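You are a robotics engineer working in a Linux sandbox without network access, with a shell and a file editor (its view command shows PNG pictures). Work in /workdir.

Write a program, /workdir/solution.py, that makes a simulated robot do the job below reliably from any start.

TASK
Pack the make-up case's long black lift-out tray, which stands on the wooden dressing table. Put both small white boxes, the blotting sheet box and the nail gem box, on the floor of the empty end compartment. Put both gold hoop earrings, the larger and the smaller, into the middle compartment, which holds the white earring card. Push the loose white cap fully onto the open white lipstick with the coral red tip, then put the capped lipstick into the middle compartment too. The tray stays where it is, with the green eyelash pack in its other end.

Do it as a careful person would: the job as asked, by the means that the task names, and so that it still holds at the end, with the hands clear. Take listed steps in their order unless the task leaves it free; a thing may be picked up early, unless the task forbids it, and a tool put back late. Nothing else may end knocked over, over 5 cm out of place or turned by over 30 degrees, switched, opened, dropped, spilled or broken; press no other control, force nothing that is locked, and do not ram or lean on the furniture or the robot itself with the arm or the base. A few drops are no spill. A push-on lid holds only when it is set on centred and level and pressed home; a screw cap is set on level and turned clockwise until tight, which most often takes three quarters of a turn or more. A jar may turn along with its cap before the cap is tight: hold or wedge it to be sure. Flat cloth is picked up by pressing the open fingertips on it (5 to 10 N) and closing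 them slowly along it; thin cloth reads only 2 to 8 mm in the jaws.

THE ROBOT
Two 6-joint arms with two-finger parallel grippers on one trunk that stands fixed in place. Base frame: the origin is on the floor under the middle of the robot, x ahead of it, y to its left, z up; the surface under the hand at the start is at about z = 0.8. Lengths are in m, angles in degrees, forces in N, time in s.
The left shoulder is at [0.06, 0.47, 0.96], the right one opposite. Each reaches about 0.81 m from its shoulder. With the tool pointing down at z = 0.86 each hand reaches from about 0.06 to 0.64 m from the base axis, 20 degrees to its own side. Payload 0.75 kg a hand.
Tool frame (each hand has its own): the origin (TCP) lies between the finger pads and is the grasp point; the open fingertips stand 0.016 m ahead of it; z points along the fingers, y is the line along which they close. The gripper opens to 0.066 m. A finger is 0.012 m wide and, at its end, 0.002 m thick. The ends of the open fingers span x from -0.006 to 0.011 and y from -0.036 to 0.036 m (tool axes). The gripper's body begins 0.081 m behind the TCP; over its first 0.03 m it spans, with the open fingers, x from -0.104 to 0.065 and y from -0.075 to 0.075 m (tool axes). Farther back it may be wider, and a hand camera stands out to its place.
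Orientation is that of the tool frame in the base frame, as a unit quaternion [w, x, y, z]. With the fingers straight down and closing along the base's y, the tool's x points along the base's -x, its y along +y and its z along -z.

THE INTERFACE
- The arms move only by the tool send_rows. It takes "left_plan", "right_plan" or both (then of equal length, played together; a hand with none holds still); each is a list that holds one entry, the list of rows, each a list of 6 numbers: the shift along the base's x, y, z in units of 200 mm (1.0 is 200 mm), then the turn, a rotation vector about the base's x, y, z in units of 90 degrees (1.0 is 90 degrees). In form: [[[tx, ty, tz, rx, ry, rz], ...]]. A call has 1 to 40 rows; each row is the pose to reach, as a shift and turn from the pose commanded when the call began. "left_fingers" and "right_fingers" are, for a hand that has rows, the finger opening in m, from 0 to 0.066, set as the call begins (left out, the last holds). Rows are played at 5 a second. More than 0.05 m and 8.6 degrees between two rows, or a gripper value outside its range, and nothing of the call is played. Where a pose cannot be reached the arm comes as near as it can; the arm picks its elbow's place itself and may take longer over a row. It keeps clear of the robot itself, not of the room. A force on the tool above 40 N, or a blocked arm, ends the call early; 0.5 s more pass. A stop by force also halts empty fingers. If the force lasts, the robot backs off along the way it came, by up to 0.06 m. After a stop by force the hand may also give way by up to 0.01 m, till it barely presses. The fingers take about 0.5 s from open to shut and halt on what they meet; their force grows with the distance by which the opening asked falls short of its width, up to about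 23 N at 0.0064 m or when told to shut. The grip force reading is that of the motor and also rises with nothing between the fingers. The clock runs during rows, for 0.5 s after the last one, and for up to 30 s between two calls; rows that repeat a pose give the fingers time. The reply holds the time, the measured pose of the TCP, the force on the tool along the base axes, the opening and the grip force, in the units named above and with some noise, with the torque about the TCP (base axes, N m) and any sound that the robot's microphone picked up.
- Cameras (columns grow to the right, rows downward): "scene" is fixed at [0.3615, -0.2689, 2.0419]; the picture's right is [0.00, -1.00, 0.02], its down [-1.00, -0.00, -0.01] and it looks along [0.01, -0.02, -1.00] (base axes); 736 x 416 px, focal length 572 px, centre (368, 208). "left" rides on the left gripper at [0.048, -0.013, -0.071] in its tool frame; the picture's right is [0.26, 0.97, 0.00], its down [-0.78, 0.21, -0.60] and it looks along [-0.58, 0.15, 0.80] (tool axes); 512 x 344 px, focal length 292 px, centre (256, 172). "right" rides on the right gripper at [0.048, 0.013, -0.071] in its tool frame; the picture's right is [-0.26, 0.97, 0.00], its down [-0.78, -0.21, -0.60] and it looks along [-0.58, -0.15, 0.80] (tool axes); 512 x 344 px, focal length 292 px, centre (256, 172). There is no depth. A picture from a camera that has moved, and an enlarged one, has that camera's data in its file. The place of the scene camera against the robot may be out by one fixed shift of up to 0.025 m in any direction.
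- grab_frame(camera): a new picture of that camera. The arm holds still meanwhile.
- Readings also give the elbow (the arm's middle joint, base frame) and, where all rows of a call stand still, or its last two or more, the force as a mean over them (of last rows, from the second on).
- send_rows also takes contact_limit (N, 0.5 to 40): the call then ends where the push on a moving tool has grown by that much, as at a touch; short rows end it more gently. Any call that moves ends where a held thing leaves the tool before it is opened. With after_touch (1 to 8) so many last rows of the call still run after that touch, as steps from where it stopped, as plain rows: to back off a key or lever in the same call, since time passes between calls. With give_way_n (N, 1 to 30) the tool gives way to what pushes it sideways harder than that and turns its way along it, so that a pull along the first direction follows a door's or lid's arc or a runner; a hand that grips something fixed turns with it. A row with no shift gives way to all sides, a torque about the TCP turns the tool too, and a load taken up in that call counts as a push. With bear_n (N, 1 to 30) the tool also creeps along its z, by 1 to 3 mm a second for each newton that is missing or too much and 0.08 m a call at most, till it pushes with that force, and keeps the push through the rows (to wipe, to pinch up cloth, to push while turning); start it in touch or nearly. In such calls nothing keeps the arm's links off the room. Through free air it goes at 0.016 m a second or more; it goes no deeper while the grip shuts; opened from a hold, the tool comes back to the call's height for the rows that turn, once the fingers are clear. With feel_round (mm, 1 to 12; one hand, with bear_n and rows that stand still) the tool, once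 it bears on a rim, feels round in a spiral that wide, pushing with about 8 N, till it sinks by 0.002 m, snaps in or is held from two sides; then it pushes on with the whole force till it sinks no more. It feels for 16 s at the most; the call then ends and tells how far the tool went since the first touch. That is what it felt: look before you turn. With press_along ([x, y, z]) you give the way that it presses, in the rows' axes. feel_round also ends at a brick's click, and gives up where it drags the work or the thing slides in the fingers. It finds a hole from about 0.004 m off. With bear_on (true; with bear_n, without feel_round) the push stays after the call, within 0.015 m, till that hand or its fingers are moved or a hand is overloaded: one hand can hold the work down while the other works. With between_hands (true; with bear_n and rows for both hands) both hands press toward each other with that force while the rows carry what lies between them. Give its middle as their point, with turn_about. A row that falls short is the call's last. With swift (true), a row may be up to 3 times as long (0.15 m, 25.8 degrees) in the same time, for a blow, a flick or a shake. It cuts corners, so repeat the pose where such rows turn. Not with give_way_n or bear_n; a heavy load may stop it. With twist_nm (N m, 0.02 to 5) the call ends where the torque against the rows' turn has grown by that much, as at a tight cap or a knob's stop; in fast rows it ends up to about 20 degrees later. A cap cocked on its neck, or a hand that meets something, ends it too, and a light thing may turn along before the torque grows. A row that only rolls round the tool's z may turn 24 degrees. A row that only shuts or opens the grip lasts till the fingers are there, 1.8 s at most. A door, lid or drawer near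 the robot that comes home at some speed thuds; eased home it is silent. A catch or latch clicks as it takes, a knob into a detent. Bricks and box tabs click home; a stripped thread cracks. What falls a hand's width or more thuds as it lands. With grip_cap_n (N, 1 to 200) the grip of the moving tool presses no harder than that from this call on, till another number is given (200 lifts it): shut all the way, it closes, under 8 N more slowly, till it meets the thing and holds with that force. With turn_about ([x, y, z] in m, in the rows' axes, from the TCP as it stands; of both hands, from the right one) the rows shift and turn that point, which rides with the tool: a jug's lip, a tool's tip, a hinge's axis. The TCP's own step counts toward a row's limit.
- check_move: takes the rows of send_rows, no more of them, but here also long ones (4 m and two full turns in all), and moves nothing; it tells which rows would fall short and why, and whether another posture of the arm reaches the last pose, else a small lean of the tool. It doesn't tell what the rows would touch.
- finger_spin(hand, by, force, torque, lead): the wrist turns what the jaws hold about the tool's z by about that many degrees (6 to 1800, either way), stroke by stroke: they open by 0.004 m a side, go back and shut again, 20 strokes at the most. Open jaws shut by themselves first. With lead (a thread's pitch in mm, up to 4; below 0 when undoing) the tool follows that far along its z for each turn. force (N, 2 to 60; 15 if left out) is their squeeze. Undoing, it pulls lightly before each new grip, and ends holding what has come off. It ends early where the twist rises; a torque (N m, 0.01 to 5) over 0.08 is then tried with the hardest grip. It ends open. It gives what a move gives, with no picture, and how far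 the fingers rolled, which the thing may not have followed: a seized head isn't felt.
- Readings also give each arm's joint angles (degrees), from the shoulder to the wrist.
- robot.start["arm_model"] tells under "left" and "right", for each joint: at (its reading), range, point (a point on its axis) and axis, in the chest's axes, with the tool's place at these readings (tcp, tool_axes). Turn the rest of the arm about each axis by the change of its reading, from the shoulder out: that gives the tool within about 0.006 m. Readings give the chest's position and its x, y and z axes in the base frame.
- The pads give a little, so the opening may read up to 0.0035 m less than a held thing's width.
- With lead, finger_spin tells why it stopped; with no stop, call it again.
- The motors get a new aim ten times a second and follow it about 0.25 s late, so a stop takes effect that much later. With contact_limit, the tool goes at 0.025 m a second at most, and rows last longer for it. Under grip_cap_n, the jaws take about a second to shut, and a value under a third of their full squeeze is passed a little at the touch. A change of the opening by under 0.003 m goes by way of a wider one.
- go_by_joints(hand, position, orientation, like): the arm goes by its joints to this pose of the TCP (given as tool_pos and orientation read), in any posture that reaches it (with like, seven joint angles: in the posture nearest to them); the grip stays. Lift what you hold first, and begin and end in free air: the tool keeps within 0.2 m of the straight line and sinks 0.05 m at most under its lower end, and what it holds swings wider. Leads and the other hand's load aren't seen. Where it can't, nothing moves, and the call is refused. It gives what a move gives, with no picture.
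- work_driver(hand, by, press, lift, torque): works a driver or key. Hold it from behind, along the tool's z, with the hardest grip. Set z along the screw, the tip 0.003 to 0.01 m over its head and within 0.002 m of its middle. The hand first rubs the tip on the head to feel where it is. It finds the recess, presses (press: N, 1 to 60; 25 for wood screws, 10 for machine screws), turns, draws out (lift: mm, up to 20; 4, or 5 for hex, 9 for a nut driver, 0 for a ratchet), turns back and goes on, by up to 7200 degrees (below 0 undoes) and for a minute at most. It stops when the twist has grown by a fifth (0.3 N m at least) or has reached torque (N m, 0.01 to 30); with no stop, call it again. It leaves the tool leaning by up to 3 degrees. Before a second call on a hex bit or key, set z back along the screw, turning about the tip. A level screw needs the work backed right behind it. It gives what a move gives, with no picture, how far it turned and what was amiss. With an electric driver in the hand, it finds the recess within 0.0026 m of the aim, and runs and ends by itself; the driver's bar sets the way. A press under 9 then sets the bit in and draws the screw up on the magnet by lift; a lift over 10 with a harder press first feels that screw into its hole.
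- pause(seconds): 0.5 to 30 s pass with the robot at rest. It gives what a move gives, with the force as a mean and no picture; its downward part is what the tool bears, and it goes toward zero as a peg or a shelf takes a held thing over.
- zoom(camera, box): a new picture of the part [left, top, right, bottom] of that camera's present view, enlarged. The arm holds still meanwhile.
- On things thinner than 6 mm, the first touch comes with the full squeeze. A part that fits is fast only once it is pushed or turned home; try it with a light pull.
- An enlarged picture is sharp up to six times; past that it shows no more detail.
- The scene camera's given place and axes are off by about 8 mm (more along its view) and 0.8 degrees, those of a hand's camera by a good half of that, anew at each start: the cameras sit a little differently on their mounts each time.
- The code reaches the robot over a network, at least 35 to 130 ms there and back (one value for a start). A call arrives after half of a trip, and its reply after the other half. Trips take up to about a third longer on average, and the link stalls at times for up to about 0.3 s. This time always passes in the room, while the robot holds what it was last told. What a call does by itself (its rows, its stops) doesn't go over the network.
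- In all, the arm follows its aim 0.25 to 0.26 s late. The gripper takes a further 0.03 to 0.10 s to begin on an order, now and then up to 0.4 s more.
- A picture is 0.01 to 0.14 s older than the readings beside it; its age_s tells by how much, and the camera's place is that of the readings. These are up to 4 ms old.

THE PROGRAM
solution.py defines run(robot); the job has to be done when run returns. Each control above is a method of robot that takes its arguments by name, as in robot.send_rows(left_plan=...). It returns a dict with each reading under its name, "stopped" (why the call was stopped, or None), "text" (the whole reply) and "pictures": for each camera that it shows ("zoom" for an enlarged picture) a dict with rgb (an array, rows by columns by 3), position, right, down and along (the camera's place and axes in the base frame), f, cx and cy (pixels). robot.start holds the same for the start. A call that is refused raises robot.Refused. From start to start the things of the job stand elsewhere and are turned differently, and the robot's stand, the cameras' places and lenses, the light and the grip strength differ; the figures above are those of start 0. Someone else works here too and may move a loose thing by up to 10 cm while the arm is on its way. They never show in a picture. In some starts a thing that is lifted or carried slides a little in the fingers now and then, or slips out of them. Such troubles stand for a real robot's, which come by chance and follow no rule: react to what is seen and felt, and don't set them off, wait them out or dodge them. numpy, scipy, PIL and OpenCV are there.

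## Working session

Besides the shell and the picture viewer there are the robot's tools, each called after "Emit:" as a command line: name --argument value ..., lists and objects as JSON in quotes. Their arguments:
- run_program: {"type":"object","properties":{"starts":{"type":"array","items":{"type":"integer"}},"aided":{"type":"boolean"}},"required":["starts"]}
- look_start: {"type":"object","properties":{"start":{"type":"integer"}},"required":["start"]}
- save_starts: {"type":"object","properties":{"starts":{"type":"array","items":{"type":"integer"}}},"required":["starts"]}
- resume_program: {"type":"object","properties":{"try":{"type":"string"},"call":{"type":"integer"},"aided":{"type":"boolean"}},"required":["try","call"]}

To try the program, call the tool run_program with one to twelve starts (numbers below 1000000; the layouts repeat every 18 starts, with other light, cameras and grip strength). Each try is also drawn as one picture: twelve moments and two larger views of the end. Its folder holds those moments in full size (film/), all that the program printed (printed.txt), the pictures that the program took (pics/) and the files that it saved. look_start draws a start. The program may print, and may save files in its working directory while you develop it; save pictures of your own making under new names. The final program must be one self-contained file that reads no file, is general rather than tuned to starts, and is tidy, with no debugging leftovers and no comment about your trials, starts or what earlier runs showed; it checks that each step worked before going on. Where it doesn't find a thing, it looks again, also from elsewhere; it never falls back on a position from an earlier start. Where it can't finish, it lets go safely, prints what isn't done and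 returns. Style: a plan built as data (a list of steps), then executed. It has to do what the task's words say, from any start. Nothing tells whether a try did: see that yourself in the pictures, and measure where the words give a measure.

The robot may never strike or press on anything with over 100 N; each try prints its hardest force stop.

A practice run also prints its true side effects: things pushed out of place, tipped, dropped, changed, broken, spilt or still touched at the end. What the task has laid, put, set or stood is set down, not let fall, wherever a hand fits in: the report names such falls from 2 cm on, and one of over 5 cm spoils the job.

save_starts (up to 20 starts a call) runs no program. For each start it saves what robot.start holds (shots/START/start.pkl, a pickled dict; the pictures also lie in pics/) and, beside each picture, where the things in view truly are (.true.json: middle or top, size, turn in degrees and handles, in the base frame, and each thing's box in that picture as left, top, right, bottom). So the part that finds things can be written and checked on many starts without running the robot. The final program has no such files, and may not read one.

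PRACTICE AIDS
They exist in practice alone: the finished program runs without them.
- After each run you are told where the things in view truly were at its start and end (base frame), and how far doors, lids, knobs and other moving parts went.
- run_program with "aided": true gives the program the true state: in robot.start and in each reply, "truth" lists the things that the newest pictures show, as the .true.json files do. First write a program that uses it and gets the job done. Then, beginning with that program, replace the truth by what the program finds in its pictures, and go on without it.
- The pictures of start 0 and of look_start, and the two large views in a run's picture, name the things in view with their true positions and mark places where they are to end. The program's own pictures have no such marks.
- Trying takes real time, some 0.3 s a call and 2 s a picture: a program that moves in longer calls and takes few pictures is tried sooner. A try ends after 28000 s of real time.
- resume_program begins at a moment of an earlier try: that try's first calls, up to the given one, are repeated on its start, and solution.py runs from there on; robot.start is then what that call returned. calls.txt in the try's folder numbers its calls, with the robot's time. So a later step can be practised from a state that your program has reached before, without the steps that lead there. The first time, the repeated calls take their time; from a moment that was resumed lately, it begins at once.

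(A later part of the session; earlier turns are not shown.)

```bash
cd /workdir/dev; cat p5_job.py
```

```text
# ----------------------------------------------------------------------------- handling

LIFT = 0.095
RIM = TRAY_HEIGHT - 0.001
RIM_LIFT = 0.056


@dataclass
class Grasp:
    """How a thing is taken: the hand's poses on it, and the turns that leave it the same.

    The openings are those to come down over it, to hold it and to let it go. The hand comes
    from its lift above the grip, looks a last time from its hover, and may aim deeper than the
    grip to touch the table.
    """
    grips: np.ndarray
    spins: np.ndarray
    opening: float
    width: float
    release: float
    hover: float
    deeper: float = 0.0
    lift: float = LIFT
    squeeze: float = FULL_SQUEEZE

    @property
    def ajar(self):
        return (self.width + self.release) / 2


TILTS = np.arange(-50, 51, 5) * DEG
FROM_ABOVE = DOWN @ turn(1, TILTS[np.abs(TILTS) < 36 * DEG])
ON_THE_TIPS = DOWN @ turn(1, TILTS) @ shift(0.005 * np.clip(TILTS / (20 * DEG), -1, 1))
AT_THE_WIRE = shift(y=[HOOP_RADIUS, -HOOP_RADIUS])
HOOP_DEPTH = 0.011
GRASPS = {
    BOX_SHAPE: Grasp(shift(z=0.009) @ FROM_ABOVE, turn(2, [0, np.pi]), OPEN, BOX[1], 0.054, 0.04,
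                     squeeze=CARTON_SQUEEZE),
    HOOP_SHAPE: Grasp(products(AT_THE_WIRE, ON_THE_TIPS), YAWS, 0.022, 0.0, 0.014, 0.03,
                      deeper=0.004),
    CAP_SHAPE: Grasp(shift(z=0.024) @ FROM_ABOVE, YAWS, 0.045, 2 * CAP_RADIUS, 0.045, 0.04),
    CAPPED_SHAPE: Grasp(shift(z=0.036) @ FROM_ABOVE, YAWS, 0.045, 2 * CAP_RADIUS, 0.04, 0.055),
}
DEEP_HOOP_GRASP = replace(GRASPS[HOOP_SHAPE], opening=0.014, hover=0.04, deeper=0.0, lift=RIM_LIFT,
                          grips=products(AT_THE_WIRE, FROM_ABOVE @ shift(z=HOOP_DEPTH)))
SLIDES = np.diag([0.003, 0.0004, 0.003, 1 * DEG, 5 * DEG, 1 * DEG])


class Hands(Workplace):
    """Picking things up and setting them down. Goals are poses relative to a thing, their site."""

    def __init__(self, robot):
        super().__init__(robot)
        self.origin, self.tried = None, []

    def holder(self, thing):
        return next((arm for arm in self.arms if arm.held is thing), None)

    def expect(self, thing, arm, least=0.5):
        """Make sure that a thing is where it was, and learn its place better."""
        middle = thing.place() + [0, 0, thing.shape.size[2] / 2]
        if not thing.observe(self.look(arm, middle if thing.shape.size[0] < 0.03 else None), least):
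            raise Trouble(f"the {thing.name} isn't seen where it was")

    def twin_gaps(self, thing, hands):
        return nearest(place_of(hands), [transform(twin.pose(), twin.shape.vertices)
                                         for twin in self.twins(thing)])

    def qualms(self, thing, hands):
        """What speaks against each grip: it lies low, was tried before or may catch more."""
        places = place_of(hands)
        qualms = (places[:, 2].max() - places[:, 2]) / 0.02
        for hand in self.tried:
            qualms += 2 * (norm(difference(hand, hands) / np.repeat([0.015, 25 * DEG], 3)) < 1)
        card_edge = transform(self.card.pose(), rectangle(CARD, 0, 12))
        for gaps in (self.twin_gaps(thing, hands), nearest(places, [card_edge])):
            qualms += (np.maximum(0.017 - gaps, 0) / 0.005) ** 2
        return qualms

    def choose(self, thing, site, goals, penalties=0.0, grasp=None):
        """The best arm, grasp, spin and grip for bringing a thing to one of the goals, or None."""
        grasp, blocks = grasp or GRASPS[thing.shape], self.obstacles(thing, site)
        takes = products(shift(z=grasp.deeper) @ thing.pose(), grasp.spins, grasp.grips)
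        leaves = products(site.pose(), goals, grasp.grips)
        qualms, costs = self.qualms(thing, takes), []
        for arm in self.ready_arms:
            taking = strain(arm.chain, takes, grasp.opening, blocks, grasp.lift) + qualms
            leaving = strain(arm.chain, leaves, grasp.ajar, blocks, LIFT).reshape(len(goals), -1)
            costs.append(taking.reshape(len(grasp.spins), -1) + (leaving.T + penalties).min(1))
        if np.isinf(np.min(costs)):
            return None
        which, spin, grip = np.unravel_index(np.argmin(costs), np.shape(costs))
        return self.ready_arms[which], grasp, grasp.spins[spin], grasp.grips[grip]

    def pick_up(self, thing, choice):
        """Take a thing as chosen and lift it above the others. Gives the arm."""
        if choice is None:
            raise Trouble(f"no hand can take the {thing.name} to its place")
        arm, grasp, spin, grip = choice

        def at(height):
            return shift(z=height) @ thing.pose() @ spin @ grip

        self.travel(arm, at(grasp.lift))
        thing.observe(self.look(arm))
        self.tried.append(at(0))
        leeway = 2 * self.twin_gaps(thing, at(0)[None])[0] - 0.008
        arm.set_fingers(min(grasp.opening, max(grasp.width + 0.011, leeway)))
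        arm.slide(at(grasp.hover))
        self.expect(thing, arm)
        if arm.lower(at(-grasp.deeper)) > 0.005 + grasp.deeper:
            raise Trouble(f"the fingers met something on the way down to the {thing.name}")
        arm.set_fingers(0, grasp.squeeze)
        self.origin = arm.pose()
        miss = untwist(inverse(arm.pose()) @ at(0)) * [1, 0, 1, 0, 1, 0]
        arm.held, arm.hold = thing, twist(miss) @ inverse(grip)
        if abs(arm.opening - grasp.width) > 0.005:
            self.let_go(arm)
            raise Trouble(f"the fingers missed the {thing.name}")
        arm.rise(grasp.lift)
        self.check_hold(arm)
        return arm

    def holds(self, arm):
        return arm.opening > max(GRASPS[arm.held.shape].width - 0.007, 0.001)

    def check_hold(self, arm):
        """Make sure that the hand still has its thing."""
        if not self.holds(arm):
            raise Trouble(f"the {arm.held.name} isn't in the hand")

    def see_held(self, arm):
        """The likeliest pose of the hand, were its thing still where it was in the fingers."""
        picture = self.hand_picture(arm, shot(self.robot, arm.side), past_load=False)
        shape = arm.held.shape.held_at(arm.hold)
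        guesses = np.r_[np.zeros((1, 6)), 1.5 * picture.random.standard_normal((40, 6))]
        fits = [picture.fit(shape, arm.pose(), SLIDES, guess) for guess in guesses]
        return max(fits, key=lambda fit: fit.quality - 0.01 * fit.surprise**2)

    def note_slide(self, arm):
        """Learn how a thing has slid in the fingers."""
        self.check_hold(arm)
        sighting = self.see_held(arm)
        if sighting.quality < 0.45:
            raise Trouble(f"the {arm.held.name} isn't in the hand as it was")
        arm.hold = inverse(arm.pose()) @ sighting.pose @ arm.hold

    def best_goal(self, arm, site, goals, penalties=0.0):
        """The goal that suits the hand best, as it holds its thing now."""
        hands, blocks = site.pose() @ goals @ inverse(arm.hold), self.obstacles(arm.held, site)
        costs = penalties + strain(arm.chain, hands, GRASPS[arm.held.shape].ajar, blocks, LIFT)
        if np.isinf(costs.min()):
            raise Trouble(f"the hand can't bring the {arm.held.name} to its place")
        return goals[np.argmin(costs + 0.15 * np.abs(arm.chain.joints(hands) - arm.q).max(1))]

    def put_in_tray(self, thing, goals, penalties=0.0):
        """Bring a thing to the best of these goals in the tray."""
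        if not (arm := self.holder(thing)):
            arm = self.pick_up(thing, self.choose(thing, self.tray, goals, penalties))
        goal = self.best_goal(arm, self.tray, goals, penalties)

        def at(height):
            return shift(z=height) @ self.tray.pose() @ goal @ inverse(arm.hold)

        self.travel(arm, at(LIFT))
        self.check_hold(arm)
        arm.slide(at(TRAY_HEIGHT + 0.008))
        arm.settle(at(TRAY_HEIGHT + 0.008), 0.0015)
        height_left = arm.lower(at(-0.001))
        self.check_hold(arm)
        if height_left > 0.016:
            raise Trouble(f"the {thing.name} met something on the way into the tray")
        thing.fallen = False
        self.let_go(arm)
        self.tray.loosen(0.0005)

    def let_go(self, arm, lift=LIFT):
        """Open the fingers, note where their thing was left, and draw the hand up."""
        thing = arm.held
        arm.set_fingers(GRASPS[thing.shape].release)
        self.note_loss(arm)
        arm.rise(lift)
        arm.set_fingers(OPEN)

    def note_loss(self, arm):
        pose = arm.pose() @ arm.hold
        arm.held.assume(upright(pose, self.ground(place_of(pose))), 0.004)
        arm.held = None

    def recover(self):
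        """Put back what a hand holds, and bring both hands up and open."""
        for arm in self.arms:
            if arm.held and not self.holds(arm):
                arm.held.fallen = True
                self.note_loss(arm)
            height = TABLE + LIFT - (arm.pose() @ arm.hold if arm.held else arm.pose())[2, 3]
            if height > 0.01:
                arm.rise(height)
            if arm.held:
                self.travel(arm, shift(z=LIFT) @ self.origin)
                arm.slide(shift(z=0.07) @ self.origin)
                arm.lower(self.origin)
                self.let_go(arm)
            elif arm.opening < OPEN - 0.004:
                arm.set_fingers(OPEN)

    def withdraw(self):
        """Set down what is still held, wherever that is, and take the arms away."""
        for arm in self.arms:
            with suppress(Trouble):
                if arm.held:
                    arm.lower(shift(z=TABLE - (arm.pose() @ arm.hold)[2, 3]) @ arm.pose())
            with suppress(Trouble):
                if arm.held:
                    self.let_go(arm)
                self.park(arm)


# ----------------------------------------------------------------------------- the job

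BOTH_WAYS = turn(2, [0, np.pi])
PRESSES = (12, 20, 28)    # N
REST = 0.058              # from the tray's long axis to the middle of a hoop that rests on the rim


class Job(Hands):
    """The steps of the job, and what has to be seen after each."""

    def get_ready(self):
        """Find the tray, calibrate the arms that reach into it, and note where the things stand."""
        self.find_tray()
        hands = products(self.tray.pose() @ shift([END, MIDDLE], 0, 0.02), YAWS, FROM_ABOVE)
        costs = {arm: strain(arm.chain, hands, 0.0, self.furniture(), LIFT).min()
                 for arm in self.arms}
        for arm in 2 * sorted(self.arms, key=costs.get):
            if costs[arm] < 4 and not arm.calibrated:
                with suppress(Trouble):
                    self.calibrate(arm)
        if not self.ready_arms:
            raise Trouble("no arm could be calibrated")
        for thing in self.things.values():
            with suppress(Trouble):
                self.search(thing)

    def in_tray(self, thing):
        """A thing's pose relative to the tray."""
        return inverse(self.tray.pose()) @ thing.pose()

    def back_side(self):
        return np.sign(self.tray.pose()[0, 1])

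    def lies_in(self, thing, compartment):
        if not thing.known or thing.fallen or self.holder(thing):
            return False
        corners = transform(self.in_tray(thing), thing.shape.vertices)[:, :2] - [compartment, 0]
        return bool(np.all(np.abs(corners) < COMPARTMENT / 2 + 0.006))

    def askew(self, box):
        """The angle between a box's long side and the tray's."""
        return np.arcsin(abs(self.in_tray(box)[1, 0]))

    def measure(self, compartment):
        """Learn the tray's place afresh from straight above a compartment."""
        self.tray.loosen(0.004)
        shun = []
        for _ in range(4):
            arm = self.go_and_see(self.ready_arms, *self.top_views(compartment, [0.17]), shun)
            shun.append(arm.q)
            if self.tray.observe(self.look(arm), 0.45):
                return
        raise Trouble("the tray isn't seen where it was")

    def put_box(self, box, across):
        """Put a box lengthwise into the end compartment, by way of the middle one if need be."""
        goals = shift(END, across, FLOOR_LEVEL) @ BOTH_WAYS
        if self.choose(box, self.tray, goals) is None and not self.lies_in(box, MIDDLE):
            goals = products(shift(*grid([-0.006, 0.006], [-0.01, 0.01], [FLOOR_LEVEL])), BOTH_WAYS)
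        self.put_in_tray(box, goals)

    def put_first_box(self, box):
        self.measure(END)
        self.put_box(box, self.back_side() * 0.012)

    def first_box_is_in(self, box):
        return self.both_boxes_are_in() or self.lies_in(box, END) and self.askew(box) < 25 * DEG

    def push_box_aside(self, box):
        """Push a box against the nearer side of the tray with the shut fingers."""
        if not self.first_box_is_in(box):
            raise Trouble(f"the {box.name} no longer lies in the end compartment")
        self.measure(END)
        along, across = place_of(self.in_tray(box))[:2]
        side, height = np.sign(across), 0.008
        reach = BOX[1] / 2 + FINGER_END + FINGER_TAPER * (BOX[2] - height)
        start = across - side * (reach + 0.007 + 0.02 * self.askew(box))
        end = side * (COMPARTMENT[1] / 2 - BOX[1] / 2 - reach)
        hands = products(shift(along, start, FLOOR_LEVEL + height), BOTH_WAYS, FROM_ABOVE)
        blocks = self.obstacles(box)
        costs = np.array([strain(arm.chain, self.tray.pose() @ hands, 0.0, blocks, LIFT)
                          for arm in self.ready_arms])
        if np.isinf(costs.min()):
            raise Trouble(f"the fingers don't fit behind the {box.name}")
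        which, best = np.unravel_index(costs.argmin(), costs.shape)
        arm = self.ready_arms[which]

        def at(way, height=0.0):
            return self.tray.pose() @ shift(0, way, height) @ hands[best]

        self.travel(arm, at(0, LIFT))
        arm.set_fingers(0)
        arm.slide(at(0, TRAY_HEIGHT))
        self.expect(box, arm, 0.4)
        if arm.lower(at(0)) > 0.006:
            raise Trouble(f"the fingers met something behind the {box.name}")
        arm.slide(at(end - start), 0.1)
        arm.slide(at(end - start - side * 0.006), 0.3)
        box.assume(self.tray.pose() @ shift(along, end + side * reach, FLOOR_LEVEL), 0.004)
        self.tray.loosen(0.001)
        arm.rise(LIFT)
        arm.set_fingers(OPEN)

    def box_is_aside(self, box):
        gap = (COMPARTMENT[1] - BOX[1]) / 2 - abs(self.in_tray(box)[1, 3])
        aside = self.lies_in(box, END) and gap < 0.003 and self.askew(box) < 6 * DEG
        return aside or self.both_boxes_are_in()

    def put_second_box(self, box):
        """Put it where one finger is as far from the first box as the other is from the rim."""
        across = self.in_tray(self.things["first box"])[1, 3]
        inner = abs(across) - BOX[1] / 2 - FINGER_TAPER * BOX[2]
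        outer = -COMPARTMENT[1] / 2 + FINGER_TAPER * (TRAY_HEIGHT - FLOOR_LEVEL)
        self.put_box(box, np.sign(across) * (inner + outer) / 2)

    def both_boxes_are_in(self, _=None):
        return all(self.lies_in(self.things[name], END) for name in ("first box", "second box"))

    def card_side(self):
        return np.sign(self.in_tray(self.card)[1, 3])

    def hoops_in_tray(self):
        return [place_of(self.in_tray(thing))[:2] for thing in self.things.values()
                if thing.shape is HOOP_SHAPE and self.lies_in(thing, MIDDLE)]

    def way_to_rest(self, arm, rests):
        """Three poses of a hand that bring its hoop to one of the rests.

        As far as the case leaves room, the way leads behind the tray and not over it.
        """
        tray, blocks = self.tray.pose(), self.obstacles(arm.held)
        start = np.clip((inverse(tray) @ arm.pose() @ arm.hold)[0, 3], -0.21, 0.21)
        alongs, each = rests[:, 0, 3], np.arange(len(rests))
        costs, ways = 50 * np.abs(alongs - start), []
        for along, outs, height in [(start, np.linspace(-REST, 0.032, 7), LIFT),
                                    (alongs, np.linspace(0, 0.032, 3), LIFT),
                                    (alongs, np.zeros(1), RIM)]:
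            detours = shift(along - alongs, self.back_side() * outs[:, None], height - RIM)
            hands = tray @ detours @ rests @ inverse(arm.hold)
            strains = [strain(arm.chain, row, GRASPS[HOOP_SHAPE].ajar, blocks) - 70 * out
                       for row, out in zip(hands, outs)]
            ways.append(hands[np.argmin(strains, 0), each])
            costs += np.min(strains, 0)
        if np.isinf(costs.min()):
            raise Trouble(f"the hand can't bring the {arm.held.name} to the tray")
        best = np.argmin(costs + 0.4 * np.abs(arm.chain.joints(ways[-1]) - arm.q).max(1))
        return [hands[best] for hands in ways]

    def rest_on_rim(self, hoop):
        """Lay a hoop where a divider meets the tray's back wall, so that it can be taken deeply.

        On the table only the fingers' very ends get at its wire, and lose it at the least slide.
        """
        dividers = np.array([-1, 1]) * COMPARTMENT_PITCH / 2
        rests = products(shift(dividers, self.back_side() * REST, RIM), YAWS)
        arm = self.pick_up(hoop, self.choose(hoop, self.tray, rests))
        *above, rest = self.way_to_rest(arm, rests)
        for pose in above:
            self.travel(arm, pose)
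        arm.slide(shift(z=0.008) @ rest)
        arm.settle(shift(z=0.008) @ rest, 0.002)
        arm.lower(rest)
        self.check_hold(arm)
        self.let_go(arm, RIM_LIFT)
        hoop.assume(upright(hoop.pose(), TABLE + RIM), 0.005)
        hoop.observe(self.look(arm))

    def put_hoop(self, hoop):
        """Lay it on the card's side of the middle compartment, not quite on the other hoop."""
        places = shift(*grid([-0.012, 0.012], [-0.024, 0, 0.024], [FLOOR_LEVEL + 0.003]))
        goals = products(shift(z=HOOP_DEPTH), places, YAWS)
        penalties = 1 - self.card_side() * goals[:, 1, 3] / 0.024
        for other in self.hoops_in_tray():
            penalties += 5 * (norm(goals[:, :2, 3] - other) < 0.018)
        self.rest_on_rim(hoop)
        self.pick_up(hoop, self.choose(hoop, self.tray, goals, penalties, DEEP_HOOP_GRASP))
        self.put_in_tray(hoop, goals, penalties)

    def is_in_the_middle(self, thing):
        return self.lies_in(thing, MIDDLE)

    def put_cap_on(self, lipstick):
        """Lower the cap over the lipstick, press it home and see that both come up as one."""
        cap, seats = self.things["cap"], shift(z=BASE_HEIGHT) @ YAWS
        self.search(cap)
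        arm = self.pick_up(cap, self.choose(cap, lipstick, seats))
        seat = self.best_goal(arm, lipstick, seats)

        def at(height):
            return shift(z=height - BASE_HEIGHT) @ lipstick.pose() @ seat @ inverse(arm.hold)

        def lipstick_stands_there():
            poses = products(shift(*circle(0.034, 0, 16).T), at(LIFT + np.array([0.002, 0.015])))
            points, shun = transform(lipstick.pose(), lipstick.shape.vertices[len(BASE):]), []
            for _ in range(2):
                shun.append(self.go_and_see([arm], poses, points, shun).q)
                if lipstick.observe(self.look(arm, lipstick.place() + [0, 0, 0.04]), 0.5):
                    return True
            return False

        def cap_goes_down():
            if not lipstick_stands_there():
                raise Trouble("the lipstick isn't seen where it was")
            self.note_slide(arm)
            arm.slide(at(LIFT), 0.3)
            arm.lower(at(BULLET_TOP + 0.008))
            self.note_slide(arm)
            arm.settle(at(BULLET_TOP + 0.008), 0.0007)
            arm.sounds = ""
            if (height_left := arm.lower(at(BASE_HEIGHT - 0.001))) > 0.008:
                arm.rise(LIFT - BASE_HEIGHT - height_left)
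                lipstick.loosen(0.003)
            return height_left <= 0.008

        if not any(cap_goes_down() for _ in range(3)):
            raise Trouble("the cap doesn't go down over the lipstick")
        for force in PRESSES:
            arm.press(force)
            if "snap" in arm.sounds:
                break
        else:
            raise Trouble("the cap doesn't snap on")
        arm.rise(LIFT - BASE_HEIGHT)
        if lipstick_stands_there():
            raise Trouble("the cap doesn't hold on the lipstick")
        self.origin = at(BASE_HEIGHT)
        cap.anchor, lipstick.shape = None, CAPPED_SHAPE
        arm.held, arm.hold = lipstick, arm.hold @ shift(z=-BASE_HEIGHT)

    def is_capped(self, lipstick):
        return lipstick.shape is CAPPED_SHAPE

    def put_lipstick(self, lipstick):
        """Stand it on the bare floor of the middle compartment, clear of the card and the hoops."""
        places = shift(*grid([-0.024, 0, 0.024], [-0.038, -0.028, 0.028, 0.038], [FLOOR_LEVEL]))
        goals = products(places, YAWS)
        gaps = [self.card.block().distance(place_of(self.tray.pose() @ goals))]
        for hoop in self.hoops_in_tray():
            gaps.append(np.abs(norm(goals[:, :2, 3] - hoop) - HOOP_RADIUS))
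        self.put_in_tray(lipstick, goals, (np.maximum(0.026 - np.min(gaps, 0), 0) / 0.005) ** 2)


@dataclass(eq=False)
class Step:
    """A step is done when its thing is found by eye and passes the check."""
    text: str
    thing: str
    action: callable
    check: callable


PLAN = [
    Step("put the first box into the end compartment", "first box",
         Job.put_first_box, Job.first_box_is_in),
    Step("push the first box aside", "first box", Job.push_box_aside, Job.box_is_aside),
    Step("put the second box into the end compartment", "second box",
         Job.put_second_box, Job.both_boxes_are_in),
    Step("put the first hoop into the middle compartment", "first hoop",
         Job.put_hoop, Job.is_in_the_middle),
    Step("put the second hoop into the middle compartment", "second hoop",
         Job.put_hoop, Job.is_in_the_middle),
    Step("push the cap onto the lipstick", "lipstick", Job.put_cap_on, Job.is_capped),
    Step("put the capped lipstick into the middle compartment", "lipstick",
         Job.put_lipstick, Job.is_in_the_middle),
]
TRIES = 4
ROUNDS = 14
SETBACKS = (Trouble, cv2.error, np.linalg.LinAlgError)


def carry_out(job, step):
    """Look and act in turn till a step is seen to be done. Tells whether it had to act."""
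    thing = job.things[step.thing]
    for tries in range(TRIES + 1):
        if not job.holder(thing):
            job.search(thing)
        if step.check(job, thing):
            return tries > 0
        if tries < TRIES:
            step.action(job, thing)
    raise Trouble("it isn't seen to be done")


def execute(job, plan):
    """Go through the plan till a whole round finds nothing to do. Gives the steps that are left."""
    troubles = Counter()
    for _ in range(ROUNDS):
        left, acted = list(plan), False
        try:
            job.recover()
            while left:
                acted |= carry_out(job, left[0])
                left.pop(0)
        except SETBACKS as trouble:
            print(f"While trying to {left[0].text}: {trouble}.")
            troubles[left[0]] += 1
        if not (left or acted) or left and troubles[left[0]] > TRIES:
            break
    return left


def run(robot):
    job, left = Job(robot), PLAN
    try:
        job.get_ready()
        left = execute(job, PLAN)
        job.recover()
    except SETBACKS as trouble:
        print(f"Stopped: {trouble}.")
    job.withdraw()
    print("Not done: " + "; ".join(step.text for step in left) if left else "The tray is packed.")
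```

```bash
cd /workdir/dev; cat p1_kin.py; cat t_case3.py t_case2.py t_case.py
```

```text
"""Pack the make-up tray: two boxes, two hoop earrings and the capped lipstick.

The arms' readings are off by some millimetres and degrees, so each arm first calibrates
itself on the earring card and on its own fingertips. Things are found by fitting their known
shapes to the pictures. The job is the list PLAN at the end of this file; each of its steps is
checked by eye before the next one begins.

Lengths are in m and angles in radians, unless a name or a comment says otherwise. A pose is
a 4 x 4 matrix. The pose of a hand has the tool's axes and lies between the fingertips.
"""
import functools
import itertools
from collections import Counter
from contextlib import suppress
from dataclasses import dataclass, field, replace

import cv2
import numpy as np
from scipy.optimize import differential_evolution
from scipy.spatial.transform import Rotation

DEG = np.pi / 180

# ----------------------------------------------------------------------------- measures

TABLE = 0.8
TRAY_OUTER = np.array([0.356, 0.143])
TRAY_INNER = np.array([0.347, 0.134])
TRAY_HEIGHT = 0.052
FLOOR_LEVEL = 0.003
FLOOR = TABLE + FLOOR_LEVEL
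TRIM_HEIGHT = 0.005
COMPARTMENT = np.array([0.108, 0.134])
COMPARTMENT_PITCH = 0.119
END, MIDDLE = -COMPARTMENT_PITCH, 0.0    # along the tray, whose x axis points to the eyelashes
CASE = np.array([0.38, 0.278, 0.455])
CASE_FRAME = 0.022
CARD = np.array([0.056, 0.066, 0.001])
BOX = np.array([0.074, 0.05, 0.022])
HOOP_RADIUS, HOOP_WIRE = 0.0282, 0.0026
CAP_RADIUS, CAP_HEIGHT = 0.0106, 0.0466
BASE_RADIUS, BASE_HEIGHT = 0.0106, 0.0265
SLEEVE_RADIUS, SLEEVE_TOP = 0.0075, 0.0457
BULLET_RADIUS, BULLET_SHOULDER, BULLET_TOP = 0.0059, 0.0583, 0.067

OPEN = 0.066
FULL_SQUEEZE, CARTON_SQUEEZE = 200, 17   # N
TIP = np.array([0.0025, 0.0, 0.016])     # the middle of the fingertips, in the tool frame
FINGER_WIDTH, FINGER_END = 0.012, 0.0015
FINGER_FLARE, FINGER_TAPER = 0.36, 0.42  # growth of half width and thickness with the length


class Trouble(Exception):
    """A step did not go as planned."""


# ----------------------------------------------------------------------------- poses

def turn(axis, angle):
    """Poses turned about the axis 0, 1 or 2."""
    angle = np.asarray(angle, float)
    pose = np.tile(np.eye(4), angle.shape + (1, 1))
    i, j = (axis + 1) % 3, (axis + 2) % 3
    pose[..., i, i] = pose[..., j, j] = np.cos(angle)
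    pose[..., j, i], pose[..., i, j] = np.sin(angle), -np.sin(angle)
    return pose


def shift(x=0.0, y=0.0, z=0.0):
    """Poses that are only shifted."""
    offset = np.stack(np.broadcast_arrays(x, y, z), -1)
    pose = np.tile(np.eye(4), offset.shape[:-1] + (1, 1))
    pose[..., :3, 3] = offset
    return pose


def twist(motion):
    """Poses for shifts followed by rotation vectors."""
    motion = np.array(motion, float)
    pose = shift(*np.moveaxis(motion[..., :3], -1, 0))
    pose[..., :3, :3] = Rotation.from_rotvec(motion[..., 3:]).as_matrix()
    return pose


def inverse(pose):
    return np.linalg.inv(pose)


def transform(pose, points):
    return points @ np.swapaxes(pose[..., :3, :3], -1, -2) + pose[..., None, :3, 3]


def place_of(pose):
    return pose[..., :3, 3]


def yaw_of(pose):
    return np.arctan2(pose[1, 0], pose[0, 0])


def upright(pose, height):
    """The level pose at this height that is nearest to a pose."""
    return shift(*pose[:2, 3], height) @ turn(2, yaw_of(pose))


def difference(a, b):
    """The shifts and rotation vectors that lead from pose a to poses b, in the base's axes."""
    spin = Rotation.from_matrix(b[..., :3, :3] @ a[:3, :3].T).as_rotvec()
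    return np.concatenate([place_of(b) - place_of(a), spin], -1)


def untwist(pose):
    return difference(np.eye(4), pose)


def lean_of(pose):
    """The angle between the z axis and the vertical line."""
    return np.arccos(np.minimum(np.abs(pose[..., 2, 2]), 1))


def products(*batches):
    """All products of one pose from each batch."""
    poses = np.eye(4)[None]
    for batch in batches:
        poses = (poses[:, None] @ np.reshape(batch, (1, -1, 4, 4))).reshape(-1, 4, 4)
    return poses


def grid(*values):
    """All combinations of the values, as one flat array for each."""
    return [v.ravel() for v in np.meshgrid(*values, indexing="ij")]


def norm(vectors):
    return np.linalg.norm(vectors, axis=-1)


def nearest(places, clouds):
    """The distance from each place to the nearest point in any of the clouds."""
    points = np.concatenate([np.zeros((0, 3)), *clouds])
    return norm(places[:, None] - points).min(1, initial=np.inf)


DOWN = turn(1, np.pi)
YAWS = turn(2, np.arange(24) * 15 * DEG)


# ----------------------------------------------------------------------------- arm geometry

class Chain:
    """Waist, shoulder, elbow, forearm roll, wrist pitch and wrist roll of one arm."""

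    LOW = np.array([-120, -65, 20, -75, 15, -165]) * DEG
    HIGH = np.array([120, 76, 150, 75, 120, 165]) * DEG

    def __init__(self, model, chest):
        points = np.array(model["point"])
        self.shoulder = points[1] + chest
        self.upper = norm(points[3] - points[1])
        self.fore = norm(points[5] - points[3])
        self.to_tip = shift(*TIP) @ shift(z=norm(np.array(model["tcp"]) - points[5]))

    def frames(self, q):
        """The poses of shoulder, elbow, wrist and hand."""
        shoulder = shift(*self.shoulder) @ turn(2, q[..., 0]) @ turn(1, q[..., 1])
        elbow = shoulder @ shift(z=self.upper) @ turn(1, q[..., 2]) @ turn(2, q[..., 3])
        wrist = elbow @ shift(z=self.fore) @ turn(1, q[..., 4])
        return shoulder, elbow, wrist, wrist @ turn(2, q[..., 5]) @ self.to_tip

    def pose(self, q):
        return self.frames(q)[-1]

    def joints(self, pose):
        """The joint angles for poses of the hand; a pose too far away gives a straight arm."""
        x, y, z = np.moveaxis(place_of(pose @ inverse(self.to_tip)) - self.shoulder, -1, 0)
        out = np.hypot(x, y)
        cosine = (out**2 + z**2 - self.upper**2 - self.fore**2) / (2 * self.upper * self.fore)
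        elbow = np.arccos(np.clip(cosine, -1, 1))
        shoulder = np.arctan2(out, z) - np.arctan2(self.fore * np.sin(elbow),
                                                   self.upper + self.fore * np.cos(elbow))
        waist = np.arctan2(y, x)
        rest = turn(1, -shoulder - elbow) @ turn(2, -waist) @ pose
        return np.stack([waist, shoulder, elbow,
                         np.arctan2(rest[..., 1, 2], rest[..., 0, 2]),
                         np.arccos(np.clip(rest[..., 2, 2], -1, 1)),
                         np.arctan2(rest[..., 2, 1], -rest[..., 2, 0])], -1)

    def allows(self, q):
        return np.all((q > self.LOW) & (q < self.HIGH), axis=-1)

    def load(self, q):
        """The torque of the arm's own weight on each joint, as a share of its usual largest."""
        shoulder, elbow, wrist, hand = self.frames(q)
        hand_mass = transform(hand, np.array([[-0.02, 0, -0.13]]))[0]
        fore_mass = (place_of(elbow) + place_of(wrist)) / 2

        def torque(frame, axis, mass):
            return -np.cross(frame[:3, axis], mass - place_of(frame))[2]

        return np.array([0.0,
                         (torque(shoulder, 1, hand_mass) + torque(shoulder, 1, fore_mass)) / 0.9,
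                         (torque(elbow @ turn(2, -q[3]), 1, (hand_mass + fore_mass) / 2)) / 0.25,
                         torque(elbow, 2, hand_mass) / 0.05,
                         torque(wrist, 1, hand_mass) / 0.05,
                         torque(wrist, 2, hand_mass) / 0.02])


def finger_outline(opening, side, lengths):
    """The four edges of a finger, at these lengths from its end, in the hand's frame."""
    d = np.asarray(lengths)[:, None]
    half_width = np.minimum(FINGER_WIDTH / 2 + FINGER_FLARE * d, 0.032)
    thickness = np.minimum(FINGER_END + FINGER_TAPER * d, 0.026)
    x = half_width * [1, 1, -1, -1]
    y = side * (opening / 2 + thickness * [1, 0, 0, 1] + 0.09 * d * [0, 1, 1, 0])
    return np.stack(np.broadcast_arrays(x, y, -d), -1).reshape(-1, 3)


def hand_spheres(opening):
    """Centres and radii that cover the fingers, their rail, the cameras and the wrist."""
    lengths = np.r_[np.arange(0, 0.066, 0.005), 0.075, 0.09]
    parts = [(finger_outline(opening, side, lengths), 0.0) for side in (1, -1)]
    parts += [
        (np.stack(grid([-0.018, 0.013], np.linspace(-0.063, 0.063, 7), [-0.105]), -1), 0.017),
        (np.stack(grid([0.05], [-0.013, 0.013], [-0.1]), -1), 0.016),
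        (np.stack(grid([-0.097, -0.06], [-0.01, 0.01], [-0.13]), -1), 0.028),
        (np.stack(grid([-0.005], [0.0], [-0.15, -0.18, -0.215]), -1), 0.042),
    ]
    return (np.concatenate([centres for centres, _ in parts]),
            np.concatenate([np.full(len(centres), radius) for centres, radius in parts]))


TIGHT_BERTH, WIDE_BERTH = (0.0, 0.008), (0.006, 0.02)


@dataclass
class Block:
    """An obstacle: a cuboid round a pose, with the least and the wanted distance from it."""
    pose: np.ndarray
    size: np.ndarray
    berth: tuple = WIDE_BERTH

    def distance(self, points):
        outside = np.abs((points - place_of(self.pose)) @ self.pose[:3, :3]) - self.size / 2
        return norm(np.maximum(outside, 0)) + np.minimum(outside.max(-1), 0)

    def cuts(self, eye, points):
        """Whether the block lies between the eye and each point."""
        eye, points = ((p - place_of(self.pose)) @ self.pose[:3, :3] for p in (eye, points))
        shares = [(side * self.size / 2 - eye) / (points - eye + 1e-12) for side in (1, -1)]
        enter, leave = np.minimum(*shares).max(-1), np.maximum(*shares).min(-1)
        return (enter < leave) & (enter < 0.99) & (leave > 0)


def room(chain, q, opening, blocks, cargo=None):
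    """For each posture its room: 0 at the least distance from a block, 1 at the wanted one."""
    def share(gap, berth):
        return (gap - berth[0]) / (berth[1] - berth[0])

    _, elbow, wrist, hand = chain.frames(q)
    centres, radii = hand_spheres(opening)
    if cargo is not None:
        centres, radii = np.r_[centres, cargo], np.r_[radii, np.zeros(len(cargo))]
    shares = np.linspace(0, 0.85, 6)[:, None]
    forearm = place_of(elbow)[:, None] * (1 - shares) + place_of(wrist)[:, None] * shares
    points = np.concatenate([transform(hand, centres), forearm], 1)
    radii = np.r_[radii, np.full(len(shares), 0.035)]
    least = share(np.where(radii > 0, points[..., 2] - radii - TABLE, np.inf).min(1), WIDE_BERTH)
    for block in blocks:
        near = block.distance(place_of(hand)) < (0.55 if block.size[2] > 0.1 else 0.17)
        if near.any():
            gap = (block.distance(points[near]) - radii).min(1)
            least[near] = np.minimum(least[near], share(gap, block.berth))
    return least


def strain(chain, poses, opening, blocks, lift=0.0, cargo=None):
    """How awkward it is to come down by `lift` to each pose; infinite where it can't be done."""
    q, above = chain.joints(poses), chain.joints(shift(z=lift) @ poses)
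    cost = np.full(len(poses), np.inf)
    usable = chain.allows(q) & chain.allows(above) & (np.abs(q - above).max(-1) < 1.0)
    if usable.any():
        q, above = q[usable], above[usable]
        free = room(chain, q, opening, blocks, cargo)
        cost[usable] = (np.where(free < 0, np.inf, 4 * np.maximum(1 - free, 0) ** 2)
                        + (lean_of(poses[usable]) / (25 * DEG)) ** 2
                        + (np.maximum(42 * DEG - above[:, 2], 0) / (14 * DEG)) ** 2
                        + (np.maximum(35 * DEG - q[:, 4], 0) / (15 * DEG)) ** 2
                        + (q[:, 3] / (70 * DEG)) ** 2
                        + 0.3 * (q[:, 5] / (150 * DEG)) ** 2)
    return cost
from off import *
from truth import *
def shots_of(run):
    s=int(run.split('start')[1]); T=layout(s%18); case=tpose(T['case'])
    L=pickle.load(open(f'/workdir/runs/{run}/log.pkl','rb')); out=[]
    for n,k,r in L:
        if isinstance(k,dict) and 'meta' in k and n=='grab_frame':
            m=k['meta']; tr=m['truth'].get('earring card'); d=list(r['pictures'].values())[0]
            if 'earring card' not in m['things']: continue
            off=place_of(m['things']['earring card'])[:2]-tr['centre'][:2]
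            out.append((d,m,shift(*off)@case))
    return out
if __name__=='__main__':
  ims=[]
  for run,idx in(('032_start101',[18,30,36]),('030_start34',[18,24,28]),('030_start36',[10,14,20])):
    S=shots_of(run); best=[]
    for d,m,case in S[16:]:
        rgb=cv2.imdecode(d['rgb'],1)[...,::-1]; pic=Picture('x',dict(d,rgb=rgb),lambda m=m: m['cam'])
        pts=transform(case,np.c_[np.full(20,-.19),np.linspace(-.139,.139,20),np.zeros(20)]); best.append((pic.shows(pts).mean(),pic,case,rgb))
    for _,pic,case,rgb in sorted(best,key=lambda b:-b[0])[:9:4]:
        im=rgb[...,::-1].copy()
        for f,col in((0,(0,255,0)),(.022,(255,255,0))):
            for P in (np.c_[np.full(60,-.19),np.linspace(-.139+f,.139-f,60),np.full(60,f)],*[np.c_[np.full(60,-.19),np.full(60,s*(.139-f)),np.linspace(f,.455-f,60)] for s in(1,-1)],*[np.c_[np.linspace(-.19+f,.19-f,60),np.full(60,s*.139),np.full(60,f)] for s in(1,-1)]):
                q=transform(pic.seen_from(case),P)
                for u in pic.pixels(q[q[:,2]>.02]):
                    if abs(u).max()<3000: cv2.circle(im,(int(u[0]),int(u[1])),1,col,-1)
        ims.append(cv2.resize(im,(448,301)))
  cv2.imwrite('/tmp/v.png',np.vstack([np.hstack(ims[i:i+3]) for i in(0,3,6)]))
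from off import *
from truth import *
import json
for f in sorted(glob.glob('/workdir/runs/03[024]_*/log.pkl')+glob.glob('/workdir/runs/028_*/log.pkl')):
    s=int(f.split('start')[1].split('/')[0]); T=layout(s%18); case=tpose(T['case'])@shift(z=.2275)
    L=pickle.load(open(f,'rb')); M=[k['meta'] for n,k,r in L if isinstance(k,dict) and 'meta' in k]
    m=M[-1]; tr=m['truth'].get('lift-out tray'); off=place_of(m['things']['tray'])[:2]-tr['centre'][:2]
    d=place_of(m['case'])[:2]-place_of(case)[:2]-off
    print(f.split('/')[-2][4:],s%18,(d*1e3).round(),'%.0f'%((yaw_of(m['case'])-yaw_of(case)+np.pi/4)%(np.pi/2)/DEG-45),end=' | ')
print(); print(layout(8)['case'])
import cv2,glob,sys,numpy as np
def load(x): return cv2.imread(x)
for d in sorted(sum((glob.glob('/workdir/runs/%s_*'%r) for r in sys.argv[1:]),[])):
    fs=sorted(glob.glob(d+'/film/*')); ims=[load(x) for x in fs]; a=ims[0].astype('f4')+10
    pink=cv2.GaussianBlur(np.log(a)@np.array([4,-8,4],'f4'),(0,0),3)>np.median(np.log(a)@np.array([4,-8,4],'f4'))+.8
    n,lab,st,_=cv2.connectedComponentsWithStats(cv2.morphologyEx(pink.astype('u1'),cv2.MORPH_CLOSE,np.ones((15,15))))
    m=(lab==1+st[1:,4].argmax()).astype('u1'); g=[cv2.cvtColor(i,cv2.COLOR_BGR2GRAY) for i in ims]
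    p=cv2.goodFeaturesToTrack(g[0],60,.02,5,mask=m); out=[]
    for x in g[1:]:
        q,ok,_=cv2.calcOpticalFlowPyrLK(g[0],x,p,None,winSize=(11,11),maxLevel=1); out.append(np.median(np.linalg.norm(q-p,axis=-1)))
    print(d.split('/')[-1],np.round(out,1) if max(out)>.25 else 'still',end=' | ')
```

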